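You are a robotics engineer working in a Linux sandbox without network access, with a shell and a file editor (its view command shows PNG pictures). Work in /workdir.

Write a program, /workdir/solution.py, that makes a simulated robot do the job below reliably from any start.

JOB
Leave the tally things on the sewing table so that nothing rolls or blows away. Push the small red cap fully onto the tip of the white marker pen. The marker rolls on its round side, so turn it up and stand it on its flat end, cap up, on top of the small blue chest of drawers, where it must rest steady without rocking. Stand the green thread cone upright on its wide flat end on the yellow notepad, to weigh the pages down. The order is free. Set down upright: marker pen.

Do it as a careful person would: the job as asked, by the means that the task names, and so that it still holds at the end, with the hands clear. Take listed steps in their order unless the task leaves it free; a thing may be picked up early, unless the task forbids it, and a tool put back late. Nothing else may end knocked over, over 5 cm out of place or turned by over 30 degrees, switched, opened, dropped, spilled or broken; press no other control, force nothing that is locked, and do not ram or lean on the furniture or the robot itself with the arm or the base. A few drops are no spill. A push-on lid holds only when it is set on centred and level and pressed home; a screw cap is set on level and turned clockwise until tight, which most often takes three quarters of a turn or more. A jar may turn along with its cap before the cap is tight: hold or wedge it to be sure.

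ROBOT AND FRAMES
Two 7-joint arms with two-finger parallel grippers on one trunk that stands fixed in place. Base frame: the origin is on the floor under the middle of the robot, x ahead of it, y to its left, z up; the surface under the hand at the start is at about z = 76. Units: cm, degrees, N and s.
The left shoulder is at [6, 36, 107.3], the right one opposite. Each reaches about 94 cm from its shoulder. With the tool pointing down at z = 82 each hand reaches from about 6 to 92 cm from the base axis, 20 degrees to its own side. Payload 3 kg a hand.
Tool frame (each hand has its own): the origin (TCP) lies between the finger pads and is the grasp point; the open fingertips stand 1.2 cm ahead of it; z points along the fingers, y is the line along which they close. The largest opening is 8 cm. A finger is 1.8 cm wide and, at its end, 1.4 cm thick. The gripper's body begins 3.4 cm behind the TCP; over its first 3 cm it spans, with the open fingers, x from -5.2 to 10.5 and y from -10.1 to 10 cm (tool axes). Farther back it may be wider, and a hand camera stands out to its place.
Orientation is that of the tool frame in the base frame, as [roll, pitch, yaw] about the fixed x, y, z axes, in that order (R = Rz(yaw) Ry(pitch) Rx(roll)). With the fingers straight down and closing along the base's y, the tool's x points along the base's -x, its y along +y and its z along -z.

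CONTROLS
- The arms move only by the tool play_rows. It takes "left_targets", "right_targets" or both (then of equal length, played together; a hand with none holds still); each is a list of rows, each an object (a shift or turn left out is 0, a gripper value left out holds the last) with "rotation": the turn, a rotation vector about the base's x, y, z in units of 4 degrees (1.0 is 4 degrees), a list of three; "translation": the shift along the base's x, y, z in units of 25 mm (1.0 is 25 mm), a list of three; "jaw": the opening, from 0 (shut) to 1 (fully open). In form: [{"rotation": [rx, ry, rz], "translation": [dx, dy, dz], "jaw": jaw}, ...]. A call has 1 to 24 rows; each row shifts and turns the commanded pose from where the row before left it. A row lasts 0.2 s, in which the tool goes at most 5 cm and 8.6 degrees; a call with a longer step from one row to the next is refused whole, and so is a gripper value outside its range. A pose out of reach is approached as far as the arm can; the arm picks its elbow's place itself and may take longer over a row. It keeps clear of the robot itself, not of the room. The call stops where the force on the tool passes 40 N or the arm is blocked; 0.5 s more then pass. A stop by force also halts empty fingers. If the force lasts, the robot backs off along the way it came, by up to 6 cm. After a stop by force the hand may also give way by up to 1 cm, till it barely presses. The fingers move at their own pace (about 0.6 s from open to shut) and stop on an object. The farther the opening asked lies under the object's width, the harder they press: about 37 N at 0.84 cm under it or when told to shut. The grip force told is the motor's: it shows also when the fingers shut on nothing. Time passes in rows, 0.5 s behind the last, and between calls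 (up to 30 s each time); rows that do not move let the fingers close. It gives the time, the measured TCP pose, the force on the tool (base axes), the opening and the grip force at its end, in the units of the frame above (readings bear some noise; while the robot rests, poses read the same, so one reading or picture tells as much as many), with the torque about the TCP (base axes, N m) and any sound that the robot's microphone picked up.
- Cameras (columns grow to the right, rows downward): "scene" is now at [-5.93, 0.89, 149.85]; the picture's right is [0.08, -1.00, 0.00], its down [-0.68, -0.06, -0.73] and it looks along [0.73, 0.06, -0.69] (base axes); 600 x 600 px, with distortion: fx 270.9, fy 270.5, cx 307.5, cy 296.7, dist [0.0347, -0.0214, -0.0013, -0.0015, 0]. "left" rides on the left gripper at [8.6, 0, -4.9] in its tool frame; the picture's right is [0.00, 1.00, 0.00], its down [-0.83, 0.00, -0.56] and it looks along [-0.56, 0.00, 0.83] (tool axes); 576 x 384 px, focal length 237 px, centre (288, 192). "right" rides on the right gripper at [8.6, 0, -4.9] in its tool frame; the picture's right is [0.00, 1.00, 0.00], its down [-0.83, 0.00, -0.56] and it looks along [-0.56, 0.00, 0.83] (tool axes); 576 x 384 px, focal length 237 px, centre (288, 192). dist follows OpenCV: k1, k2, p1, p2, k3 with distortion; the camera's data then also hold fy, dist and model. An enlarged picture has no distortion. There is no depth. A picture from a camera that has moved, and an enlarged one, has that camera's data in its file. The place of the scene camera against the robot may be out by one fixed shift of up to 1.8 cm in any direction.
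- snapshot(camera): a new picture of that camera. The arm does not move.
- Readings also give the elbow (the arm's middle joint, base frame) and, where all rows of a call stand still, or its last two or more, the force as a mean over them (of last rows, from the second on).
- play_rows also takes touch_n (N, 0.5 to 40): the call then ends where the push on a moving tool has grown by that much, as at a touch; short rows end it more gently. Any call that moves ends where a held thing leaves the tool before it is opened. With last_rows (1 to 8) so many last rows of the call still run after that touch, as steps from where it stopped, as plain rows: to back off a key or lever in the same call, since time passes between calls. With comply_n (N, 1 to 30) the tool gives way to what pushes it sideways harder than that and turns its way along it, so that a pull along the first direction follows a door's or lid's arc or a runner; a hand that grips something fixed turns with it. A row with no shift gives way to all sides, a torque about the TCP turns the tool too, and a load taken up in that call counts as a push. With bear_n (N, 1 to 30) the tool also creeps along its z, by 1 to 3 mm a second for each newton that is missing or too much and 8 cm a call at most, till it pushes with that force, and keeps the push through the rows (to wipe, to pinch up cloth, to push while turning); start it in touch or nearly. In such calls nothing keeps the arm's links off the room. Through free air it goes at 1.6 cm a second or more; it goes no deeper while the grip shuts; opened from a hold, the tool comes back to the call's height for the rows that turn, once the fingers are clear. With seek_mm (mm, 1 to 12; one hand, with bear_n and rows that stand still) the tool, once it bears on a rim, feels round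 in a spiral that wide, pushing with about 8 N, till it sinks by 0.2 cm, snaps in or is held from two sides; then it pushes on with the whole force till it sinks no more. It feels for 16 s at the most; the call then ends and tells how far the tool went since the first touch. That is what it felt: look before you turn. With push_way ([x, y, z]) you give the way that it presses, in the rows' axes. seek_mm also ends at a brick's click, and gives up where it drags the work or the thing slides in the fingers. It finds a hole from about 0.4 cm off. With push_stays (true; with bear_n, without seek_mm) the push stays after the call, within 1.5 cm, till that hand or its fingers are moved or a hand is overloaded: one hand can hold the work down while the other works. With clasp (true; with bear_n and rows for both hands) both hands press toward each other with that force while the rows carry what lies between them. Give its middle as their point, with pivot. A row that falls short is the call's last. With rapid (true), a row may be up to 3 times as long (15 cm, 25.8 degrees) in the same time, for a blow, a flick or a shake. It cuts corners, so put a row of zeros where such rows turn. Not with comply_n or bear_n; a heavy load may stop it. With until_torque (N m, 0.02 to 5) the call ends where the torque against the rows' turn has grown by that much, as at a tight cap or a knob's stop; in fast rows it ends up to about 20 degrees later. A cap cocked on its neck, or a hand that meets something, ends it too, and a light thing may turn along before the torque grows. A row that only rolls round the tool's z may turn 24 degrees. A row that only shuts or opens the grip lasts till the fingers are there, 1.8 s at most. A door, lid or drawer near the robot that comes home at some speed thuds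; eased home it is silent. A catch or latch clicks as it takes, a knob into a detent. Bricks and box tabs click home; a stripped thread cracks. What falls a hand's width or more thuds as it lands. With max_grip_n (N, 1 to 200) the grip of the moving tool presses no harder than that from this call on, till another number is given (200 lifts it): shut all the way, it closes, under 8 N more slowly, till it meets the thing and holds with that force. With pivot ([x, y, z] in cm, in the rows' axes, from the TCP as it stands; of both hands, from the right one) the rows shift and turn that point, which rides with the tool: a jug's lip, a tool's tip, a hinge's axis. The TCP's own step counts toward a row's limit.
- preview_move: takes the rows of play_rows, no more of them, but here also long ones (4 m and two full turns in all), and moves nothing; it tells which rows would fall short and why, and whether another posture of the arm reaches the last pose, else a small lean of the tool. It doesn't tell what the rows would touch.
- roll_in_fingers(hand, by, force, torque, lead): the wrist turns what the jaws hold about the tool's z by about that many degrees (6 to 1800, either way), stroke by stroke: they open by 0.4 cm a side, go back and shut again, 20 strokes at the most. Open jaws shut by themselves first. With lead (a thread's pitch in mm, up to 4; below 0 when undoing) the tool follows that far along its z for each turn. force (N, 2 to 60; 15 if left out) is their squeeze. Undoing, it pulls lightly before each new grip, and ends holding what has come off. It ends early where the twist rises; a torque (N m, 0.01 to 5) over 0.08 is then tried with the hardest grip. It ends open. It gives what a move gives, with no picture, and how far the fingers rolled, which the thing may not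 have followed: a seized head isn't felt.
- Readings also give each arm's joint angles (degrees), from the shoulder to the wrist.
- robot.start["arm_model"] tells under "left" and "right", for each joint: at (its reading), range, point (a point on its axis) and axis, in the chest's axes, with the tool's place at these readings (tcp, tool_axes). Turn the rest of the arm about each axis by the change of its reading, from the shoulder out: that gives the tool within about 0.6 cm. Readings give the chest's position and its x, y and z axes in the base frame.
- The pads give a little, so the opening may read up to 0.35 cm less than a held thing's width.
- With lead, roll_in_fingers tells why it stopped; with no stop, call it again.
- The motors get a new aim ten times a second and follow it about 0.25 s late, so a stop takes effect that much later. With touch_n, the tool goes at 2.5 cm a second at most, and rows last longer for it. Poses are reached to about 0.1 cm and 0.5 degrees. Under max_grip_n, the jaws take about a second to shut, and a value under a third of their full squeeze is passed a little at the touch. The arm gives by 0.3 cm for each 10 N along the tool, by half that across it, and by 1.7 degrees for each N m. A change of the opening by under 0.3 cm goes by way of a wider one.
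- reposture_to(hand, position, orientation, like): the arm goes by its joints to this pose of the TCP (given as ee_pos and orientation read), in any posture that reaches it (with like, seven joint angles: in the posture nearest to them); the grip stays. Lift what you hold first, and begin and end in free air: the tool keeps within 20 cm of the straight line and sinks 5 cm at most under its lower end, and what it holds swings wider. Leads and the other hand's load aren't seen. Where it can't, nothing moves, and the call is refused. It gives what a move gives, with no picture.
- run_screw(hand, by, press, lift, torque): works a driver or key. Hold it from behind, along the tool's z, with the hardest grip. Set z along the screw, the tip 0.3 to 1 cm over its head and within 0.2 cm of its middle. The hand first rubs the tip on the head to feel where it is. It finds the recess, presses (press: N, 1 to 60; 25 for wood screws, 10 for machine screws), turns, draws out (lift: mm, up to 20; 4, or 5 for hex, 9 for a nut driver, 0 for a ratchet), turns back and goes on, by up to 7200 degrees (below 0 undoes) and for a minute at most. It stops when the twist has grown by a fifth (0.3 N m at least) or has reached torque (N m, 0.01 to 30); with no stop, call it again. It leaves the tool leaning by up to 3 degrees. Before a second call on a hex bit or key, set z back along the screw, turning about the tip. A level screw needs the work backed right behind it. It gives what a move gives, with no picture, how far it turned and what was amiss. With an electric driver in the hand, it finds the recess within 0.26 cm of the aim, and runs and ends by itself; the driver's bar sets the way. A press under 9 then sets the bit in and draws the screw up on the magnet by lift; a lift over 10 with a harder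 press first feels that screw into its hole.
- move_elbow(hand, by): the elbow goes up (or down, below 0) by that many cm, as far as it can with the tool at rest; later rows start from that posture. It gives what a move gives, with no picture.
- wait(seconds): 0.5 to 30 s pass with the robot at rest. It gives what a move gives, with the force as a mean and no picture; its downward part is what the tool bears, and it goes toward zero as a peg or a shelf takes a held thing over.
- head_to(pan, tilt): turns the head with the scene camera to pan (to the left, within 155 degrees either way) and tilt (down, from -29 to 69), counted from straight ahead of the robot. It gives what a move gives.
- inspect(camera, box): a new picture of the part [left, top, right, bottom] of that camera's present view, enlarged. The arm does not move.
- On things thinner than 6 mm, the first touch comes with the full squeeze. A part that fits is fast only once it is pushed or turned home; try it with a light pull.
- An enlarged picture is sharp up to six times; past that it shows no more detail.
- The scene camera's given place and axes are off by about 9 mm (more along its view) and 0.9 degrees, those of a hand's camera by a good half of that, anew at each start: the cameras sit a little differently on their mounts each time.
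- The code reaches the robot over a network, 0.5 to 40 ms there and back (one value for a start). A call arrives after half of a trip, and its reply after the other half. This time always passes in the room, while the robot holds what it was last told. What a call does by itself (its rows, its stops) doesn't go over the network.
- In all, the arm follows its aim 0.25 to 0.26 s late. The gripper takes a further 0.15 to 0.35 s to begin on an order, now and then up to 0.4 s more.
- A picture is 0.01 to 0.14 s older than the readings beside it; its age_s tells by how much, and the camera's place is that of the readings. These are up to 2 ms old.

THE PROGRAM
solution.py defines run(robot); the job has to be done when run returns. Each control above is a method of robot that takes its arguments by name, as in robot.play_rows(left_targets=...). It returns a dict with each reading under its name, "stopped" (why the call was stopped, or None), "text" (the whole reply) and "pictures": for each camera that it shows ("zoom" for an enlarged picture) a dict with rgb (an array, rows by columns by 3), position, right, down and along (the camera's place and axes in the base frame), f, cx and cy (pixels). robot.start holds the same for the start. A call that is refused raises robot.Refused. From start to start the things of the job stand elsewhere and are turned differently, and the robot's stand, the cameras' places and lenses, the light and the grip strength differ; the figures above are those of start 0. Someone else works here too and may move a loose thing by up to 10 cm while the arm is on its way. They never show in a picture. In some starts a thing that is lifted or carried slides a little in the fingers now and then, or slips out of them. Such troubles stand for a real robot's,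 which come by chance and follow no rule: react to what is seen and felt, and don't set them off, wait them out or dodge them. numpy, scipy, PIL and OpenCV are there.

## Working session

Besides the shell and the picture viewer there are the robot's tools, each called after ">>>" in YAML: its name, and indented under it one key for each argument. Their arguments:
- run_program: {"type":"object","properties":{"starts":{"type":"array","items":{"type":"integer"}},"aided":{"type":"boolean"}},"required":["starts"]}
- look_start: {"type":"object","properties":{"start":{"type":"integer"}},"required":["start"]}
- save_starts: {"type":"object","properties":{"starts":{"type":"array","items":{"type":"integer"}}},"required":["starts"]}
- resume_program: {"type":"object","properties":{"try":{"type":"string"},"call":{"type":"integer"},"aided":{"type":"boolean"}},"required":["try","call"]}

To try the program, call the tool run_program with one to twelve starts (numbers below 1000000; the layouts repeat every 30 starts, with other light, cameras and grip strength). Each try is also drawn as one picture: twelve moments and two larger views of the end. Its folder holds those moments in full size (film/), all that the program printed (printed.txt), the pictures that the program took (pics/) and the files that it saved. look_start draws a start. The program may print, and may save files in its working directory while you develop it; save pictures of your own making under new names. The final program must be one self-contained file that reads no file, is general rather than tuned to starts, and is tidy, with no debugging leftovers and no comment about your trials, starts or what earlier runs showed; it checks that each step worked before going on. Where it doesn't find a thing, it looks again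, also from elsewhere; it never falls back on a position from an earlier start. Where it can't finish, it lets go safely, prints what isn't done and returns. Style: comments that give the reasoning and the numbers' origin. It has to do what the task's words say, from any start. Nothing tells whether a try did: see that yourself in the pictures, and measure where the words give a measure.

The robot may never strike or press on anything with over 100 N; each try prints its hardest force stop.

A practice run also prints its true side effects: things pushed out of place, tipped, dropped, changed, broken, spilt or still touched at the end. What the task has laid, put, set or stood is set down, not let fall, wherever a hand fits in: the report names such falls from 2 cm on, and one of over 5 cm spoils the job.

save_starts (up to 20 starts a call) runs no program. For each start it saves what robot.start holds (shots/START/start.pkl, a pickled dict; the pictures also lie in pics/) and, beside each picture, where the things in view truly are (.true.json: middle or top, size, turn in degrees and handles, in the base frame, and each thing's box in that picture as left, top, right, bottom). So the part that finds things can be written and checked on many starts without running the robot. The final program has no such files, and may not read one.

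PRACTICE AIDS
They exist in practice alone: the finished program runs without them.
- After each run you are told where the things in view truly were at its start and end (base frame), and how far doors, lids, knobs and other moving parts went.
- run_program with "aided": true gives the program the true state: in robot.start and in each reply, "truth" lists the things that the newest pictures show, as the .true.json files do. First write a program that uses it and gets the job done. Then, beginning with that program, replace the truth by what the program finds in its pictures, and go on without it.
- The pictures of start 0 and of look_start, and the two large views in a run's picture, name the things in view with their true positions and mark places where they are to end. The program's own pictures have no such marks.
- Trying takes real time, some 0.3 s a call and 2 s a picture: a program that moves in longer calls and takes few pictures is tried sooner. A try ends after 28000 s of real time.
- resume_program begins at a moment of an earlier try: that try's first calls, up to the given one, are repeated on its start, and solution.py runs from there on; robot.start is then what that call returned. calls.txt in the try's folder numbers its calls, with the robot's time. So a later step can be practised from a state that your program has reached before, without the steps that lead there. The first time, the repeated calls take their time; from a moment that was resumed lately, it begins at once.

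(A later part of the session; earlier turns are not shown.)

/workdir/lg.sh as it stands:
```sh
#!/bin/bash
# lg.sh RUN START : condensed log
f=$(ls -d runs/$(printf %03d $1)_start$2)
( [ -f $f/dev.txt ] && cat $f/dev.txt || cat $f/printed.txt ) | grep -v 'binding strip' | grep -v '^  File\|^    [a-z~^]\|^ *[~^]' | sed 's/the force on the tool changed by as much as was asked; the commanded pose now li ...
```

>>> run_program:
  starts: [46,115,122,103,76,54,71,52,55,62,73,74]
  aided: true

```text
start 46: the program ran to its end; ended at 193 s after 128 calls; force stops 0; side effects: none; picture: runs/030_start46/film.png
truly, at the start (base frame, cm): marker pen middle [66.9, 30.9, 76.9], turned 124.0 degrees; small parts chest middle [87.2, 23.1, 82.1], turned 168.0 degrees; green thread cone middle [63.6, -31.5, 82.0], turned -135.0 degrees; tally pad middle [84.1, -18.6, 76.4], turned 13.0 degrees; marker cap middle [63.0, 19.8, 78.3], turned 180.0 degrees; upper parts drawer middle [86.5, 23.2, 83.7], slid to 0.0 (shut 0.0, open 11.0); handwheel middle [93.3, 19.5, 96.2], turned to 0.0 degrees (shut 0.0, open 360.0); red thread cone middle [78.5, -4.0, 89.0], turned 180.0 degrees; lower parts drawer middle [86.5, 23.2, 77.9], slid to 0.0 (shut 0.0, open 11.0); stitch length dial middle [101.5, 25.6, 92.8], turned to -15.0 degrees (shut -105.0, open 105.0); reverse lever middle [101.3, 26.0, 86.8], turned to -0.0 degrees (shut 0.0, open 25.0)
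truly, at the end (base frame, cm): marker pen middle [86.8, 23.3, 94.3], turned 163.0 degrees; small parts chest middle [87.2, 23.1, 82.1], turned 168.0 degrees; green thread cone middle [84.6, -19.8, 82.8], turned -166.0 degrees; tally pad middle [84.1, -18.6, 76.4], turned 13.0 degrees; marker cap middle [86.7, 23.2, 99.3], turned 111.0 degrees; handwheel middle [93.3, 19.5, 96.2], turned to 0.0 degrees (shut 0.0, open 360.0); upper parts drawer middle [86.5, 23.2, 83.7], slid to 0.0 (shut 0.0, open 11.0); red thread cone middle [78.5, -4.0, 89.0], turned 180.0 degrees; lower parts drawer middle [86.5, 23.2, 77.9], slid to 0.0 (shut 0.0, open 11.0); stitch length dial middle [101.5, 25.6, 92.8], turned to -15.0 degrees (shut -105.0, open 105.0)
truly, parts that move: upper parts drawer slides from 0 (shut) to 110 (open) mm: 0 at the start, 0 to 0 on the way, 0 at the end; handwheel turns from 0 (shut) to 360 (open) degrees: 0 at the start, 0 to 0 on the way, 0 at the end; lower parts drawer slides from 0 (shut) to 110 (open) mm: 0 at the start, 0 to 0 on the way, 0 at the end; stitch length dial turns from -105 (shut) to 105 (open) degrees: -15 at the start, -15 to -15 on the way, -15 at the end; reverse lever turns from 0 (shut) to 25 (open) degrees: -0 at the start, -0 to -0 on the way, -0 at the end; power switch turns from -40 (shut) to 40 (open) degrees: 40 at the start, 40 to 40 on the way, 40 at the end; bobbin winder latch turns from -35 (shut) to 10 (open) degrees: -35 at the start, -35 to -35 on the way, -35 at the end
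Done.
#6 MOVED green thread cone [63.6, -31.5, 82.0] -135.0 -> [68.4, -26.8, 82.0] -136.0 tilt 0 t=13.7

start 115: the program ran to its end; ended at 188 s after 124 calls; force stops 0; side effects: none; picture: runs/030_start115/film.png
truly, at the start (base frame, cm): marker pen middle [66.9, 30.9, 76.9], turned 124.0 degrees; small parts chest middle [85.1, 29.2, 82.1], turned -170.0 degrees; green thread cone middle [62.2, -28.8, 82.0], turned -103.0 degrees; tally pad middle [83.0, -26.0, 76.4], turned -90.0 degrees; marker cap middle [63.0, 19.8, 78.3], turned 180.0 degrees; red thread cone middle [78.5, -4.0, 89.0], turned 180.0 degrees; upper parts drawer middle [84.4, 29.0, 83.7], slid to 0.0 (shut 0.0, open 11.0)
truly, at the end (base frame, cm): marker pen middle [83.6, 29.8, 94.3], turned -157.0 degrees; small parts chest middle [85.1, 29.2, 82.1], turned -170.0 degrees; green thread cone middle [82.1, -26.5, 82.8], turned -163.0 degrees; tally pad middle [83.0, -26.0, 76.4], turned -90.0 degrees; red thread cone middle [78.5, -4.0, 89.0], turned 180.0 degrees; marker cap middle [83.4, 29.7, 99.3], turned 124.0 degrees
truly, parts that move: upper parts drawer slides from 0 (shut) to 110 (open) mm: 0 at the start, 0 to 0 on the way, 0 at the end; lower parts drawer slides from 0 (shut) to 110 (open) mm: 0 at the start, 0 to 0 on the way, 0 at the end; handwheel turns from 0 (shut) to 360 (open) degrees: 0 at the start, 0 to 0 on the way, 0 at the end; reverse lever turns from 0 (shut) to 25 (open) degrees: -0 at the start, -0 to -0 on the way, -0 at the end; bobbin winder latch turns from -35 (shut) to 10 (open) degrees: -35 at the start, -35 to -35 on the way, -35 at the end; bobbin winder spindle turns from 0 (shut) to 360 (open) degrees: 0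 at the start, 0 to 0 on the way, 0 at the end; stitch length dial turns from -105 (shut) to 105 (open) degrees: -15 at the start, -15 to -15 on the way, -15 at the end; power switch turns from -40 (shut) to 40 (open) degrees: 40 at the start, 40 to 40 on the way, 40 at the end
Done.

start 122: the program ran to its end; ended at 408 s after 255 calls; force stops 0; side effects: none; picture: runs/030_start122/film.png
truly, at the start (base frame, cm): marker pen middle [66.9, 25.9, 76.9], turned 124.0 degrees; small parts chest middle [83.1, 5.2, 82.1], turned -179.0 degrees; green thread cone middle [62.7, -40.8, 82.0], turned -163.0 degrees; tally pad middle [94.3, -33.2, 76.4], turned -175.0 degrees; marker cap middle [63.0, 14.8, 78.3], turned 180.0 degrees; red thread cone middle [78.5, -9.0, 89.0], turned 180.0 degrees; upper parts drawer middle [82.4, 5.2, 83.7], slid to 0.0 (shut 0.0, open 11.0); handwheel middle [93.3, 14.5, 96.2], turned to 0.0 degrees (shut 0.0, open 360.0); lower parts drawer middle [82.4, 5.2, 77.9], slid to 0.0 (shut 0.0, open 11.0)
truly, at the end (base frame, cm): marker pen middle [83.8, 4.9, 94.3], turned -92.0 degrees; small parts chest middle [83.1, 5.2, 82.1], turned -179.0 degrees; green thread cone middle [94.1, -32.1, 82.8], turned 140.0 degrees; tally pad middle [94.3, -33.2, 76.4], turned -175.0 degrees; red thread cone middle [78.5, -9.0, 89.0], turned 180.0 degrees; marker cap middle [83.8, 4.7, 99.3], turned -172.0 degrees; upper parts drawer middle [82.4, 5.2, 83.7], slid to 0.0 (shut 0.0, open 11.0); handwheel middle [93.3, 14.5, 96.2], turned to 0.0 degrees (shut 0.0, open 360.0)
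truly, parts that move: upper parts drawer slides from 0 (shut) to 110 (open) mm: 0 at the start, 0 to 0 on the way, 0 at the end; handwheel turns from 0 (shut) to 360 (open) degrees: 0 at the start, 0 to 0 on the way, 0 at the end; lower parts drawer slides from 0 (shut) to 110 (open) mm: 0 at the start, 0 to 0 on the way, 0 at the end; reverse lever turns from 0 (shut) to 25 (open) degrees: -0 at the start, -0 to -0 on the way, -0 at the end; stitch length dial turns from -105 (shut) to 105 (open) degrees: -15 at the start, -15 to -15 on the way, -15 at the end; power switch turns from -40 (shut) to 40 (open) degrees: 40 at the start, 40 to 40 on the way, 40 at the end; bobbin winder latch turns from -35 (shut) to 10 (open) degrees: -35 at the start, -35 to -35 on the way, -35 at the end; counter reset button slides from 0 (shut) to 3 (open) mm: -0 at the start, -0 to -0 on the way, -0 at the end
Setback: the marker pen is no longer in the fingers.
Setback: the marker pen is out of sight, and a search needs empty hands.
Setback: the cap is no longer in the fingers.
Done.
#3 MOVED green thread cone [62.7, -40.8, 82.0] -163.0 -> [66.6, -38.5, 82.0] -161.0 tilt 0 t=11.2
#5 MOVED green thread cone [67.4, -38.0, 82.0] -161.0 -> [68.4, -37.5, 82.0] -160.0 tilt 0 t=None
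#88 SLIP marker pen by [-1.78  0.01  0.61] z [75.0, 23.9, 82.1] tilt 1 open 1.62 F 36.8 t=128.9
#108 SLIP cap by [1.01 0.   2.2 ] z [70.4, 14.0, 78.4] tilt 1 open 1.62 F 36.8 t=170.9

start 103: the program ran to its end; ended at 195 s after 127 calls; force stops 0; side effects: none; picture: runs/030_start103/film.png
truly, at the start (base frame, cm): marker pen middle [61.9, 30.9, 76.9], turned 124.0 degrees; small parts chest middle [76.8, 14.5, 82.1], turned 175.0 degrees; green thread cone middle [56.8, -30.4, 82.0], turned 118.0 degrees; tally pad middle [81.9, -23.2, 76.4], turned 7.0 degrees; red thread cone middle [73.5, -4.0, 89.0], turned 180.0 degrees; marker cap middle [58.0, 19.8, 78.3], turned 180.0 degrees; upper parts drawer middle [76.1, 14.5, 83.7], slid to 0.0 (shut 0.0, open 11.0); lower parts drawer middle [76.1, 14.5, 77.9], slid to 0.0 (shut 0.0, open 11.0); handwheel middle [88.3, 19.5, 96.2], turned to 0.0 degrees (shut 0.0, open 360.0)
truly, at the end (base frame, cm): marker pen middle [76.2, 14.8, 94.3], turned -70.0 degrees; small parts chest middle [76.8, 14.5, 82.1], turned 175.0 degrees; green thread cone middle [81.8, -24.3, 82.8], turned 72.0 degrees; tally pad middle [81.9, -23.2, 76.4], turned 7.0 degrees; marker cap middle [76.3, 14.6, 99.3], turned -144.0 degrees; red thread cone middle [73.5, -4.0, 89.0], turned 180.0 degrees; upper parts drawer middle [76.1, 14.5, 83.7], slid to 0.0 (shut 0.0, open 11.0); handwheel middle [88.3, 19.5, 96.2], turned to 0.0 degrees (shut 0.0, open 360.0); lower parts drawer middle [76.1, 14.5, 77.9], slid to 0.0 (shut 0.0, open 11.0)
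truly, parts that move: upper parts drawer slides from 0 (shut) to 110 (open) mm: 0 at the start, 0 to 0 on the way, 0 at the end; lower parts drawer slides from 0 (shut) to 110 (open) mm: 0 at the start, 0 to 0 on the way, 0 at the end; handwheel turns from 0 (shut) to 360 (open) degrees: 0 at the start, 0 to 0 on the way, 0 at the end; bobbin winder latch turns from -35 (shut) to 10 (open) degrees: -35 at the start, -35 to -35 on the way, -35 at the end; reverse lever turns from 0 (shut) to 25 (open) degrees: -0 at the start, -0 to -0 on the way, -0 at the end; stitch length dial turns from -105 (shut) to 105 (open) degrees: -15 at the start, -15 to -15 on the way, -15 at the end; power switch turns from -40 (shut) to 40 (open) degrees: 40 at the start, 40 to 40 on the way, 40 at the end; needle lamp switch turns from -40 (shut) to 40 (open) degrees: -40 at the start, -40 to -40 on the way, -40 at the end
Done.

start 76: the program ran to its end; ended at 236 s after 154 calls; force stops 0; side effects: none; picture: runs/030_start76/film.png
truly, at the start (base frame, cm): marker pen middle [66.8, 30.9, 76.9], turned 124.0 degrees; small parts chest middle [87.2, 23.1, 82.1], turned 168.0 degrees; green thread cone middle [63.6, -31.5, 82.0], turned -135.0 degrees; tally pad middle [84.1, -18.6, 76.4], turned 13.0 degrees; marker cap middle [63.0, 19.8, 78.3], turned -180.0 degrees; red thread cone middle [78.5, -4.0, 89.0], turned -180.0 degrees; upper parts drawer middle [86.5, 23.3, 83.7], slid to 0.0 (shut 0.0, open 11.0); handwheel middle [93.3, 19.5, 96.2], turned to 0.0 degrees (shut 0.0, open 360.0); lower parts drawer middle [86.5, 23.3, 77.9], slid to 0.0 (shut 0.0, open 11.0); bobbin winder latch middle [98.3, 16.9, 102.0], turned to -35.0 degrees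 (shut -35.0, open 10.0)
truly, at the end (base frame, cm): marker pen middle [87.8, 23.2, 94.3], turned 135.0 degrees; small parts chest middle [87.2, 23.1, 82.1], turned 168.0 degrees; green thread cone middle [84.4, -19.8, 82.8], turned -170.0 degrees; tally pad middle [84.1, -18.6, 76.4], turned 13.0 degrees; marker cap middle [87.6, 23.2, 99.3], turned 90.0 degrees; red thread cone middle [78.5, -4.0, 89.0], turned -180.0 degrees; handwheel middle [93.3, 19.5, 96.2], turned to 0.0 degrees (shut 0.0, open 360.0); upper parts drawer middle [86.5, 23.3, 83.7], slid to 0.0 (shut 0.0, open 11.0); bobbin winder latch middle [98.3, 16.9, 102.0], turned to -35.0 degrees (shut -35.0, open 10.0); lower parts drawer middle [86.5, 23.3, 77.9], slid to 0.0 (shut 0.0, open 11.0)
truly, parts that move: upper parts drawer slides from 0 (shut) to 110 (open) mm: 0 at the start, 0 to 0 on the way, 0 at the end; handwheel turns from 0 (shut) to 360 (open) degrees: 0 at the start, 0 to 0 on the way, 0 at the end; lower parts drawer slides from 0 (shut) to 110 (open) mm: 0 at the start, 0 to 0 on the way, 0 at the end; bobbin winder latch turns from -35 (shut) to 10 (open) degrees: -35 at the start, -35 to -35 on the way, -35 at the end; reverse lever turns from 0 (shut) to 25 (open) degrees: -0 at the start, -0 to -0 on the way, -0 at the end; stitch length dial turns from -105 (shut) to 105 (open) degrees: -15 at the start, -15 to -15 on the way, -15 at the end; power switch turns from -40 (shut) to 40 (open) degrees: 40 at the start, 40 to 40 on the way, 40 at the end
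Setback: the green cone does not show in the fingers as it should.
Done.
#5 MOVED green thread cone [63.6, -31.5, 82.0] -135.0 -> [68.2, -23.2, 82.0] -135.0 tilt 0 t=14.7
#22 SLIP green cone by [-3.15  0.63  3.07] z [68.7, -23.1, 82.1] tilt 2 open 4.99 F 0.0 t=36.2

start 54: the program ran to its end; ended at 189 s after 124 calls; force stops 0; side effects: none; picture: runs/030_start54/film.png
truly, at the start (base frame, cm): marker pen middle [61.9, 30.9, 76.9], turned 124.0 degrees; small parts chest middle [81.3, 24.4, 82.1], turned 153.0 degrees; green thread cone middle [57.0, -34.8, 82.0], turned -105.0 degrees; tally pad middle [77.0, -24.8, 76.4], turned -16.0 degrees; marker cap middle [58.0, 19.8, 78.3], turned 180.0 degrees; red thread cone middle [73.5, -4.0, 89.0], turned 180.0 degrees; upper parts drawer middle [80.7, 24.7, 83.7], slid to 0.0 (shut 0.0, open 11.0); handwheel middle [88.3, 19.5, 96.2], turned to 0.0 degrees (shut 0.0, open 360.0); lower parts drawer middle [80.7, 24.7, 77.9], slid to 0.0 (shut 0.0, open 11.0); bobbin winder latch middle [93.3, 16.9, 102.0], turned to -35.0 degrees (shut -35.0, open 10.0)
truly, at the end (base frame, cm): marker pen middle [81.5, 24.8, 94.3], turned 120.0 degrees; small parts chest middle [81.3, 24.4, 82.1], turned 153.0 degrees; green thread cone middle [76.6, -25.8, 82.8], turned -148.0 degrees; tally pad middle [77.0, -24.8, 76.4], turned -16.0 degrees; marker cap middle [81.3, 24.7, 99.3], turned 107.0 degrees; red thread cone middle [73.5, -4.0, 89.0], turned 180.0 degrees; upper parts drawer middle [80.7, 24.7, 83.7], slid to 0.0 (shut 0.0, open 11.0); handwheel middle [88.3, 19.5, 96.2], turned to 0.0 degrees (shut 0.0, open 360.0); bobbin winder latch middle [93.3, 16.9, 102.0], turned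 to -35.0 degrees (shut -35.0, open 10.0); lower parts drawer middle [80.7, 24.7, 77.9], slid to 0.0 (shut 0.0, open 11.0)
truly, parts that move: upper parts drawer slides from 0 (shut) to 110 (open) mm: 0 at the start, 0 to 0 on the way, 0 at the end; handwheel turns from 0 (shut) to 360 (open) degrees: 0 at the start, 0 to 0 on the way, 0 at the end; lower parts drawer slides from 0 (shut) to 110 (open) mm: 0 at the start, 0 to 0 on the way, 0 at the end; bobbin winder latch turns from -35 (shut) to 10 (open) degrees: -35 at the start, -35 to -35 on the way, -35 at the end; reverse lever turns from 0 (shut) to 25 (open) degrees: -0 at the start, -0 to -0 on the way, -0 at the end; stitch length dial turns from -105 (shut) to 105 (open) degrees: -15 at the start, -15 to -15 on the way, -15 at the end; power switch turns from -40 (shut) to 40 (open) degrees: 40 at the start, 40 to 40 on the way, 40 at the end
Done.
#4 MOVED green thread cone [57.0, -34.8, 82.0] -105.0 -> [59.4, -27.0, 82.0] -103.0 tilt 0 t=11.7

start 71: the program ran to its end; ended at 275 s after 188 calls; force stops 0; side effects: none; picture: runs/030_start71/film.png
truly, at the start (base frame, cm): marker pen middle [61.9, 35.9, 76.9], turned 124.0 degrees; small parts chest middle [74.0, 19.0, 82.1], turned 180.0 degrees; green thread cone middle [55.8, -31.6, 82.0], turned -108.0 degrees; tally pad middle [86.9, -19.5, 76.4], turned -79.0 degrees; red thread cone middle [73.5, 1.0, 89.0], turned 180.0 degrees; marker cap middle [58.0, 24.8, 78.3], turned 180.0 degrees; upper parts drawer middle [73.3, 19.0, 83.7], slid to 0.0 (shut 0.0, open 11.0); handwheel middle [88.3, 24.5, 96.2], turned to 0.0 degrees (shut 0.0, open 360.0); lower parts drawer middle [73.3, 19.0, 77.9], slid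 to 0.0 (shut 0.0, open 11.0); bobbin winder latch middle [93.3, 21.9, 102.0], turned to -35.0 degrees (shut -35.0, open 10.0)
truly, at the end (base frame, cm): marker pen middle [74.0, 19.6, 94.3], turned 137.0 degrees; small parts chest middle [74.0, 19.0, 82.1], turned 180.0 degrees; green thread cone middle [85.9, -19.5, 82.8], turned -156.0 degrees; tally pad middle [86.9, -19.5, 76.4], turned -79.0 degrees; marker cap middle [73.9, 19.5, 99.3], turned 127.0 degrees; red thread cone middle [73.5, 1.0, 89.0], turned 180.0 degrees; upper parts drawer middle [73.3, 19.0, 83.7], slid to 0.0 (shut 0.0, open 11.0); handwheel middle [88.3, 24.5, 96.2], turned to 0.0 degrees (shut 0.0, open 360.0); speed dial middle [93.9, 28.5, 103.7], turned to 0.0 degrees (shut -90.0, open 90.0); bobbin winder latch middle [93.3, 21.9, 102.0], turned to -35.0 degrees (shut -35.0, open 10.0); lower parts drawer middle [73.3, 19.0, 77.9], slid to 0.0 (shut 0.0, open 11.0)
truly, parts that move: upper parts drawer slides from 0 (shut) to 110 (open) mm: 0 at the start, 0 to 0 on the way, 0 at the end; handwheel turns from 0 (shut) to 360 (open) degrees: 0 at the start, 0 to 0 on the way, 0 at the end; lower parts drawer slides from 0 (shut) to 110 (open) mm: 0 at the start, 0 to 0 on the way, 0 at the end; bobbin winder latch turns from -35 (shut) to 10 (open) degrees: -35 at the start, -35 to -35 on the way, -35 at the end; bobbin winder spindle turns from 0 (shut) to 360 (open) degrees: 0 at the start, 0 to 0 on the way, 0 at the end; reverse lever turns from 0 (shut) to 25 (open) degrees: -0 at the start, -0 to -0 on the way, -0 at the end; stitch length dial turns from -105 (shut) to 105 (open) degrees: -15 at the start, -15 to -15 on the way, -15 at the end; power switch turns from -40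 (shut) to 40 (open) degrees: 40 at the start, 40 to 40 on the way, 40 at the end
Setback: the green cone is no longer in the fingers.
Setback: the cap is no longer in the fingers.
Done.
#32 SLIP green cone by [-3.29  0.01  2.19] z [76.0, -23.6, 82.8] tilt 0 open 5.18 F 0.0 t=40.1
#34 SLIP green cone by [-0.3  -0.06 -0.23] z [75.8, -23.9, 82.8] tilt 0 open 0.01 F 18.9 t=41.4
#49 SLIP green cone by [-1.68 -0.11  0.89] z [75.7, -23.9, 82.8] tilt 0 open 5.29 F 0.0 t=63.9
#69 SLIP green cone by [-1.52 -0.04  1.09] z [85.9, -19.5, 82.8] tilt 0 open 3.82 F 24.2 t=79.7

start 52: the program ran to its end; ended at 193 s after 136 calls; force stops 0; side effects: none; picture: runs/030_start52/film.png
truly, at the start (base frame, cm): marker pen middle [61.9, 30.9, 76.9], turned 124.0 degrees; small parts chest middle [71.1, 12.9, 82.1], turned 165.0 degrees; green thread cone middle [57.4, -26.6, 82.0], turned 175.0 degrees; tally pad middle [96.3, -30.5, 76.4], turned 89.0 degrees; marker cap middle [58.0, 19.8, 78.3], turned 180.0 degrees; upper parts drawer middle [70.4, 13.1, 83.7], slid to 0.0 (shut 0.0, open 11.0); red thread cone middle [73.5, -4.0, 89.0], turned 180.0 degrees; lower parts drawer middle [70.4, 13.1, 77.9], slid to 0.0 (shut 0.0, open 11.0); handwheel middle [88.3, 19.5, 96.2], turned to 0.0 degrees (shut 0.0, open 360.0)
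truly, at the end (base frame, cm): marker pen middle [70.8, 12.9, 94.3], turned -108.0 degrees; small parts chest middle [71.1, 12.9, 82.1], turned 165.0 degrees; green thread cone middle [89.9, -30.3, 82.8], turned 100.0 degrees; tally pad middle [96.3, -30.5, 76.4], turned 89.0 degrees; marker cap middle [70.7, 12.8, 99.3], turned 152.0 degrees; upper parts drawer middle [70.4, 13.1, 83.7], slid to 0.0 (shut 0.0, open 11.0); red thread cone middle [73.5, -4.0, 89.0], turned 180.0 degrees; lower parts drawer middle [70.4, 13.1, 77.9], slid to 0.0 (shut 0.0, open 11.0); handwheel middle [88.3, 19.5, 96.2], turned to 0.0 degrees (shut 0.0, open 360.0)
truly, parts that move: upper parts drawer slides from 0 (shut) to 110 (open) mm: 0 at the start, 0 to 0 on the way, 0 at the end; lower parts drawer slides from 0 (shut) to 110 (open) mm: 0 at the start, 0 to 0 on the way, 0 at the end; handwheel turns from 0 (shut) to 360 (open) degrees: 0 at the start, 0 to 0 on the way, 0 at the end; reverse lever turns from 0 (shut) to 25 (open) degrees: -0 at the start, -0 to -0 on the way, -0 at the end; stitch length dial turns from -105 (shut) to 105 (open) degrees: -15 at the start, -15 to -15 on the way, -15 at the end
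Done.
#64 MOVED marker pen [61.9, 30.9, 76.9] 124.0 -> [62.0, 32.0, 76.9] 87.0 tilt 90 t=83.7

start 55: the program ran to its end; ended at 186 s after 125 calls; force stops 0; side effects: none; picture: runs/030_start55/film.png
truly, at the start (base frame, cm): marker pen middle [66.9, 30.9, 76.9], turned 124.0 degrees; small parts chest middle [85.1, 29.2, 82.1], turned -170.0 degrees; green thread cone middle [62.2, -28.8, 82.0], turned -103.0 degrees; tally pad middle [83.0, -26.0, 76.4], turned -90.0 degrees; marker cap middle [63.0, 19.8, 78.3], turned 180.0 degrees; red thread cone middle [78.5, -4.0, 89.0], turned 180.0 degrees; upper parts drawer middle [84.4, 29.0, 83.7], slid to 0.0 (shut 0.0, open 11.0); handwheel middle [93.3, 19.5, 96.2], turned to 0.0 degrees (shut 0.0, open 360.0); lower parts drawer middle [84.4, 29.0, 77.9], slid to 0.0 (shut 0.0, open 11.0)
truly, at the end (base frame, cm): marker pen middle [84.6, 29.3, 94.3], turned -152.0 degrees; small parts chest middle [85.1, 29.2, 82.1], turned -170.0 degrees; green thread cone middle [81.3, -26.1, 82.8], turned -148.0 degrees; tally pad middle [83.0, -26.0, 76.4], turned -90.0 degrees; marker cap middle [84.5, 29.2, 99.3], turned 121.0 degrees; red thread cone middle [78.5, -4.0, 89.0], turned 180.0 degrees; upper parts drawer middle [84.4, 29.0, 83.7], slid to 0.0 (shut 0.0, open 11.0); handwheel middle [93.3, 19.5, 96.2], turned to 0.0 degrees (shut 0.0, open 360.0); lower parts drawer middle [84.4, 29.0, 77.9], slid to 0.0 (shut 0.0, open 11.0)
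truly, parts that move: upper parts drawer slides from 0 (shut) to 110 (open) mm: 0 at the start, 0 to 0 on the way, 0 at the end; handwheel turns from 0 (shut) to 360 (open) degrees: 0 at the start, 0 to 0 on the way, 0 at the end; lower parts drawer slides from 0 (shut) to 110 (open) mm: 0 at the start, 0 to 0 on the way, 0 at the end; reverse lever turns from 0 (shut) to 25 (open) degrees: -0 at the start, -0 to -0 on the way, -0 at the end; stitch length dial turns from -105 (shut) to 105 (open) degrees: -15 at the start, -15 to -15 on the way, -15 at the end; power switch turns from -40 (shut) to 40 (open) degrees: 40 at the start, 40 to 40 on the way, 40 at the end; bobbin winder latch turns from -35 (shut) to 10 (open) degrees: -35 at the start, -35 to -35 on the way, -35 at the end
Done.

start 62: the program ran to its end; ended at 198 s after 132 calls; force stops 0; side effects: none; picture: runs/030_start62/film.png
truly, at the start (base frame, cm): marker pen middle [66.9, 25.9, 76.9], turned 124.0 degrees; small parts chest middle [83.1, 5.2, 82.1], turned -179.0 degrees; green thread cone middle [62.7, -40.8, 82.0], turned -163.0 degrees; tally pad middle [94.3, -33.2, 76.4], turned -175.0 degrees; marker cap middle [63.0, 14.8, 78.3], turned 180.0 degrees; red thread cone middle [78.5, -9.0, 89.0], turned 180.0 degrees; upper parts drawer middle [82.4, 5.2, 83.7], slid to 0.0 (shut 0.0, open 11.0); handwheel middle [93.3, 14.5, 96.2], turned to 0.0 degrees (shut 0.0, open 360.0); lower parts drawer middle [82.4, 5.2, 77.9], slid to 0.0 (shut 0.0, open 11.0); bobbin winder latch middle [98.3, 11.8, 102.0], turned to -35.0 degrees (shut -35.0, open 10.0)
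truly, at the end (base frame, cm): marker pen middle [80.7, 5.0, 94.3], turned -96.0 degrees; small parts chest middle [83.1, 5.2, 82.1], turned -179.0 degrees; green thread cone middle [94.1, -32.2, 82.8], turned 122.0 degrees; tally pad middle [94.3, -33.2, 76.4], turned -175.0 degrees; marker cap middle [80.8, 4.9, 99.3], turned -142.0 degrees; red thread cone middle [78.5, -9.0, 89.0], turned 180.0 degrees; upper parts drawer middle [82.4, 5.2, 83.7], slid to 0.0 (shut 0.0, open 11.0); handwheel middle [93.3, 14.5, 96.2], turned to 0.0 degrees (shut 0.0, open 360.0); bobbin winder latch middle [98.3, 11.8, 102.0], turned to -35.0 degrees (shut -35.0, open 10.0)
truly, parts that move: upper parts drawer slides from 0 (shut) to 110 (open) mm: 0 at the start, 0 to 0 on the way, 0 at the end; handwheel turns from 0 (shut) to 360 (open) degrees: 0 at the start, 0 to 0 on the way, 0 at the end; lower parts drawer slides from 0 (shut) to 110 (open) mm: 0 at the start, 0 to 0 on the way, 0 at the end; bobbin winder latch turns from -35 (shut) to 10 (open) degrees: -35 at the start, -35 to -35 on the way, -35 at the end; reverse lever turns from 0 (shut) to 25 (open) degrees: -0 at the start, -0 to -0 on the way, -0 at the end; stitch length dial turns from -105 (shut) to 105 (open) degrees: -15 at the start, -15 to -15 on the way, -15 at the end; needle lamp switch turns from -40 (shut) to 40 (open) degrees: -40 at the start, -40 to -40 on the way, -40 at the end; speed dial turns from -90 (shut) to 90 (open) degrees: 0 at the start, 0 to 0 on the way, 0 at the end
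Done.

start 73: the program ran to its end; ended at 255 s after 155 calls; force stops 0; side effects: none; picture: runs/030_start73/film.png
truly, at the start (base frame, cm): marker pen middle [61.8, 30.9, 76.9], turned 124.0 degrees; small parts chest middle [76.8, 14.5, 82.1], turned 175.0 degrees; green thread cone middle [56.8, -30.4, 82.0], turned 118.0 degrees; tally pad middle [81.9, -23.2, 76.4], turned 7.0 degrees; marker cap middle [58.0, 19.8, 78.3], turned -180.0 degrees; upper parts drawer middle [76.1, 14.6, 83.7], slid to 0.0 (shut 0.0, open 11.0); red thread cone middle [73.5, -4.0, 89.0], turned -180.0 degrees; lower parts drawer middle [76.1, 14.6, 77.9], slid to 0.0 (shut 0.0, open 11.0); handwheel middle [88.3, 19.5, 96.2], turned to 0.0 degrees (shut 0.0, open 360.0); bobbin winder latch middle [93.3, 16.9, 102.0], turned to -35.0 degrees (shut -35.0, open 10.0)
truly, at the end (base frame, cm): marker pen middle [76.8, 14.7, 94.3], turned -86.0 degrees; small parts chest middle [76.8, 14.5, 82.1], turned 175.0 degrees; green thread cone middle [81.3, -24.1, 82.8], turned 71.0 degrees; tally pad middle [81.9, -23.2, 76.4], turned 7.0 degrees; marker cap middle [76.9, 14.6, 99.3], turned -142.0 degrees; upper parts drawer middle [76.1, 14.6, 83.7], slid to 0.0 (shut 0.0, open 11.0); red thread cone middle [73.5, -4.0, 89.0], turned -180.0 degrees; handwheel middle [88.3, 19.5, 96.2], turned to 0.0 degrees (shut 0.0, open 360.0); lower parts drawer middle [76.1, 14.6, 77.9], slid to 0.0 (shut 0.0, open 11.0); bobbin winder latch middle [93.3, 16.9, 102.0], turned to -35.0 degrees (shut -35.0, open 10.0)
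truly, parts that move: upper parts drawer slides from 0 (shut) to 110 (open) mm: 0 at the start, 0 to 0 on the way, 0 at the end; lower parts drawer slides from 0 (shut) to 110 (open) mm: 0 at the start, 0 to 0 on the way, 0 at the end; handwheel turns from 0 (shut) to 360 (open) degrees: 0 at the start, 0 to 0 on the way, 0 at the end; bobbin winder latch turns from -35 (shut) to 10 (open) degrees: -35 at the start, -35 to -35 on the way, -35 at the end; reverse lever turns from 0 (shut) to 25 (open) degrees: -0 at the start, -0 to -0 on the way, -0 at the end; stitch length dial turns from -105 (shut) to 105 (open) degrees: -15 at the start, -15 to -15 on the way, -15 at the end; bobbin winder spindle turns from 0 (shut) to 360 (open) degrees: 0 at the start, 0 to 0 on the way, 0 at the end; power switch turns from -40 (shut) to 40 (open) degrees: 40 at the start, 40 to 40 on the way, 40 at the end
Setback: the marker pen is no longer in the fingers.
Done.
#3 MOVED green thread cone [56.8, -30.4, 82.0] 118.0 -> [60.3, -35.1, 82.0] 116.0 tilt 0 t=11.4
#104 SLIP cap by [0.38 0.02 1.75] z [58.2, 22.5, 81.3] tilt 3 open 1.64 F 21.8 t=162.3

start 74: the program ran to its end; ended at 208 s after 137 calls; force stops 0; side effects: none; picture: runs/030_start74/film.png
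truly, at the start (base frame, cm): marker pen middle [18.3, 69.1, 76.9], turned 169.0 degrees; small parts chest middle [38.7, 61.9, 82.1], turned -128.0 degrees; green thread cone middle [58.3, 23.3, 82.0], turned -122.0 degrees; tally pad middle [76.5, 42.9, 76.4], turned -21.0 degrees; handwheel middle [45.1, 79.7, 96.2], turned to 0.0 degrees (shut 0.0, open 360.0); marker cap middle [23.5, 58.6, 78.3], turned -135.0 degrees
truly, at the end (base frame, cm): marker pen middle [38.9, 61.5, 94.3], turned -65.0 degrees; small parts chest middle [38.7, 61.9, 82.1], turned -128.0 degrees; green thread cone middle [75.7, 41.8, 82.8], turned -62.0 degrees; tally pad middle [76.5, 42.9, 76.4], turned -21.0 degrees; red thread cone middle [51.3, 52.7, 89.0], turned -135.0 degrees; marker cap middle [39.0, 61.4, 99.3], turned -155.0 degrees; hand brush middle [79.2, 76.3, 79.9], turned -131.0 degrees; bobbin winder latch middle [50.5, 81.4, 102.0], turned to -35.0 degrees (shut -35.0, open 10.0)
truly, parts that move: handwheel turns from 0 (shut) to 360 (open) degrees: 0 at the start, 0 to 0 on the way, 0 at the end; upper parts drawer slides from 0 (shut) to 110 (open) mm: 0 at the start, 0 to 0 on the way, 0 at the end; lower parts drawer slides from 0 (shut) to 110 (open) mm: 0 at the start, 0 to 0 on the way, 0 at the end; power switch turns from -40 (shut) to 40 (open) degrees: 40 at the start, 40 to 40 on the way, 40 at the end; stitch length dial turns from -105 (shut) to 105 (open) degrees: -15 at the start, -15 to -15 on the way, -15 at the end; reverse lever turns from 0 (shut) to 25 (open) degrees: -0 at the start, -0 to -0 on the way, -0 at the end; speed dial turns from -90 (shut) to 90 (open) degrees: 0 at the start, 0 to 0 on the way, 0 at the end; bobbin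 winder latch turns from -35 (shut) to 10 (open) degrees: -35 at the start, -35 to -35 on the way, -35 at the end
Done.
#79 MOVED marker pen [38.8, 61.6, 96.6] -65.0 -> [38.9, 61.5, 94.3] -65.0 tilt 0 t=None
```

```bash
cd /workdir && ./lg.sh 30 122 175 | sed -n '/#88 SLIP/,/out of sight/p' | cut -c1-175; ./lg.sh 30 122 175 | grep -A8 'out of sight'
```

```text
 #88 SLIP marker pen by [-1.78 0.01 0.61] z [75.0, 23.9, 82.1] tilt 1 open 1.62 F 36.8 t=128.9
 #89 STOP stopped in row 2 (left hand): TOUCH []
 #93 look 0.8s left chest [ 0.54 -0.43] | notep [-0.22 1.29] | cap [-0.12 -0.03 0.05] | green [0.14 0.03] | marke [0.14 0.01]
 #94 focus 0.4s marker pen True [ 0.05 -0.12] tilt 0.0/0 at [74.9, 23.9, 82.1]
#94 set_down 2.4s 
 #94 plan 4.9s left cap [(-75, -12), (-105, -25), (-90, -12), (-75, -25), (-75, -25), (-75, -12)] 23
 #96 travel 0.3s left #0 [ 62.5 16.35 91. -75. 0. -12. ] q [-32 28 50 121 -19 35 -47] t=149.3
 #97 look 0.5s left chest [ 0.54 -0.43] | notep [-0.22 1.29] | cap [-0.12 -0.03 0.05] | green [0.14 0.03] | marke [ 0.05 -0.12]
 #98 focus 1.1s cap True [-0.08 0.05 0.05] tilt 0.0/0 at [63.0, 14.8, 78.3]
 #98 plan 6.0s left cap [(-75, -12), (-105, -25), (-90, -12), (-75, -25), (-75, -25), (-105, -25)] 20
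 #99 travel 0.0s left #0 [ 62.55 16.42 85.35 -75. 0. -12. ] q [-26 34 43 121 -24 29 -44] t=158.3
 #100 focus 1.0s cap True [-0.04 0.02 0.05] tilt 0.0/0 at [63.0, 14.8, 78.3]
 #102 focus 1.0s cap True [-0.05 0.09 0.05] tilt 0.0/0 at [63.0, 14.8, 78.3]
#104 take 14.7s 
#106 check_hold 0.2s cap along 2.53 off [-0.07 -0.02 0.02] ang -12.2 0.1 clipy -0.31 open 1.7 [-0.08 0.14 -0.02] tilt 0.4/0 at [63.1, 14.8, 80.9]
 #108 SLIP cap by [1.01 0. 2.2 ] z [70.4, 14.0, 78.4] tilt 1 open 1.62 F 36.8 t=170.9
#114 travel 0.2s left #0 [ 74.93 23.86 92.78 -60. 0.14 -12.24] q [-24 38 38 97 -18 45 -42] t=177.5
#115 travel 0.0s left #0 [ 74.93 23.86 92.78 -60. 0.14 -12.24] q [-24 38 38 97 -18 45 -42] t=178.3
#116 look 0.5s left chest [ 0.54 -0.43] | notep [-0.22 1.29] | green [0.14 0.03] | marke [-0.35 -0.62 -0.1 ]
#117 check_hold 0.7s cap along 5.15 off [ 0.28 -0.02 -0.07] ang -14.2 -0.1 clipy -0.29 open 1.62 [ 0.01 0.03 -0.17] tilt 2.0/1 at [74.8, 24.1, 90.1]
#117 focus 0.3s marker pen False n/a
>> Setback: the marker pen is out of sight, and a search needs empty hands.
>> Setback: the marker pen is out of sight, and a search needs empty hands.
 #118 check_hold 0.7s cap along 5.06 off [ 0.25 -0.02 -0.06] ang -14.2 -0.3 clipy -0.35 open 1.62 [ 0.02 0. -0.09] tilt 2.0/1 at [74.8, 24.1, 90.1]
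 #127 travel 0.2s left #0 [ 67.24 23.67 83.56 -45. -0.25 -14.16] q [-23 35 32 118 -21 22 -24] t=190.8
 #128 check_hold 0.2s cap along 5.03 off [ 0.27 -0.03 -0.07] ang -14.2 -0.2 clipy -0.36 open 1.62 [ 0.02 -0.01 -0.08] tilt 0.2/1 at [67.1, 23.8, 81.0]
 #132 look 1.2s left chest [ 0.54 -0.43] | notep [-0.22 1.29] | green [0.14 0.03]
 #134 STOP stopped in row 16 (left hand): TOUCH []
 #140 look 1.2s left chest [ 0.54 -0.43] | notep [-0.22 1.29] | green [0.14 0.03] | cap [0.01 0.04 0.05]
 #141 focus 1.0s cap True [-0.03 0.16 0.05] tilt 0.0/0 at [67.2, 23.8, 78.3]
 #141 set_down 4.0s 
```

```bash
cd /workdir && export OMP_NUM_THREADS=1; nohup sh -c 'python3 t_moved.py 0 cone cap; python3 t_moved.py 2 pen; python3 t_moved.py 3 pen; python3 t_moved.py 1 cone; python3 t_moved.py 4 pen' > /tmp/m0 2>&1 &
```

```text
(no output)
```

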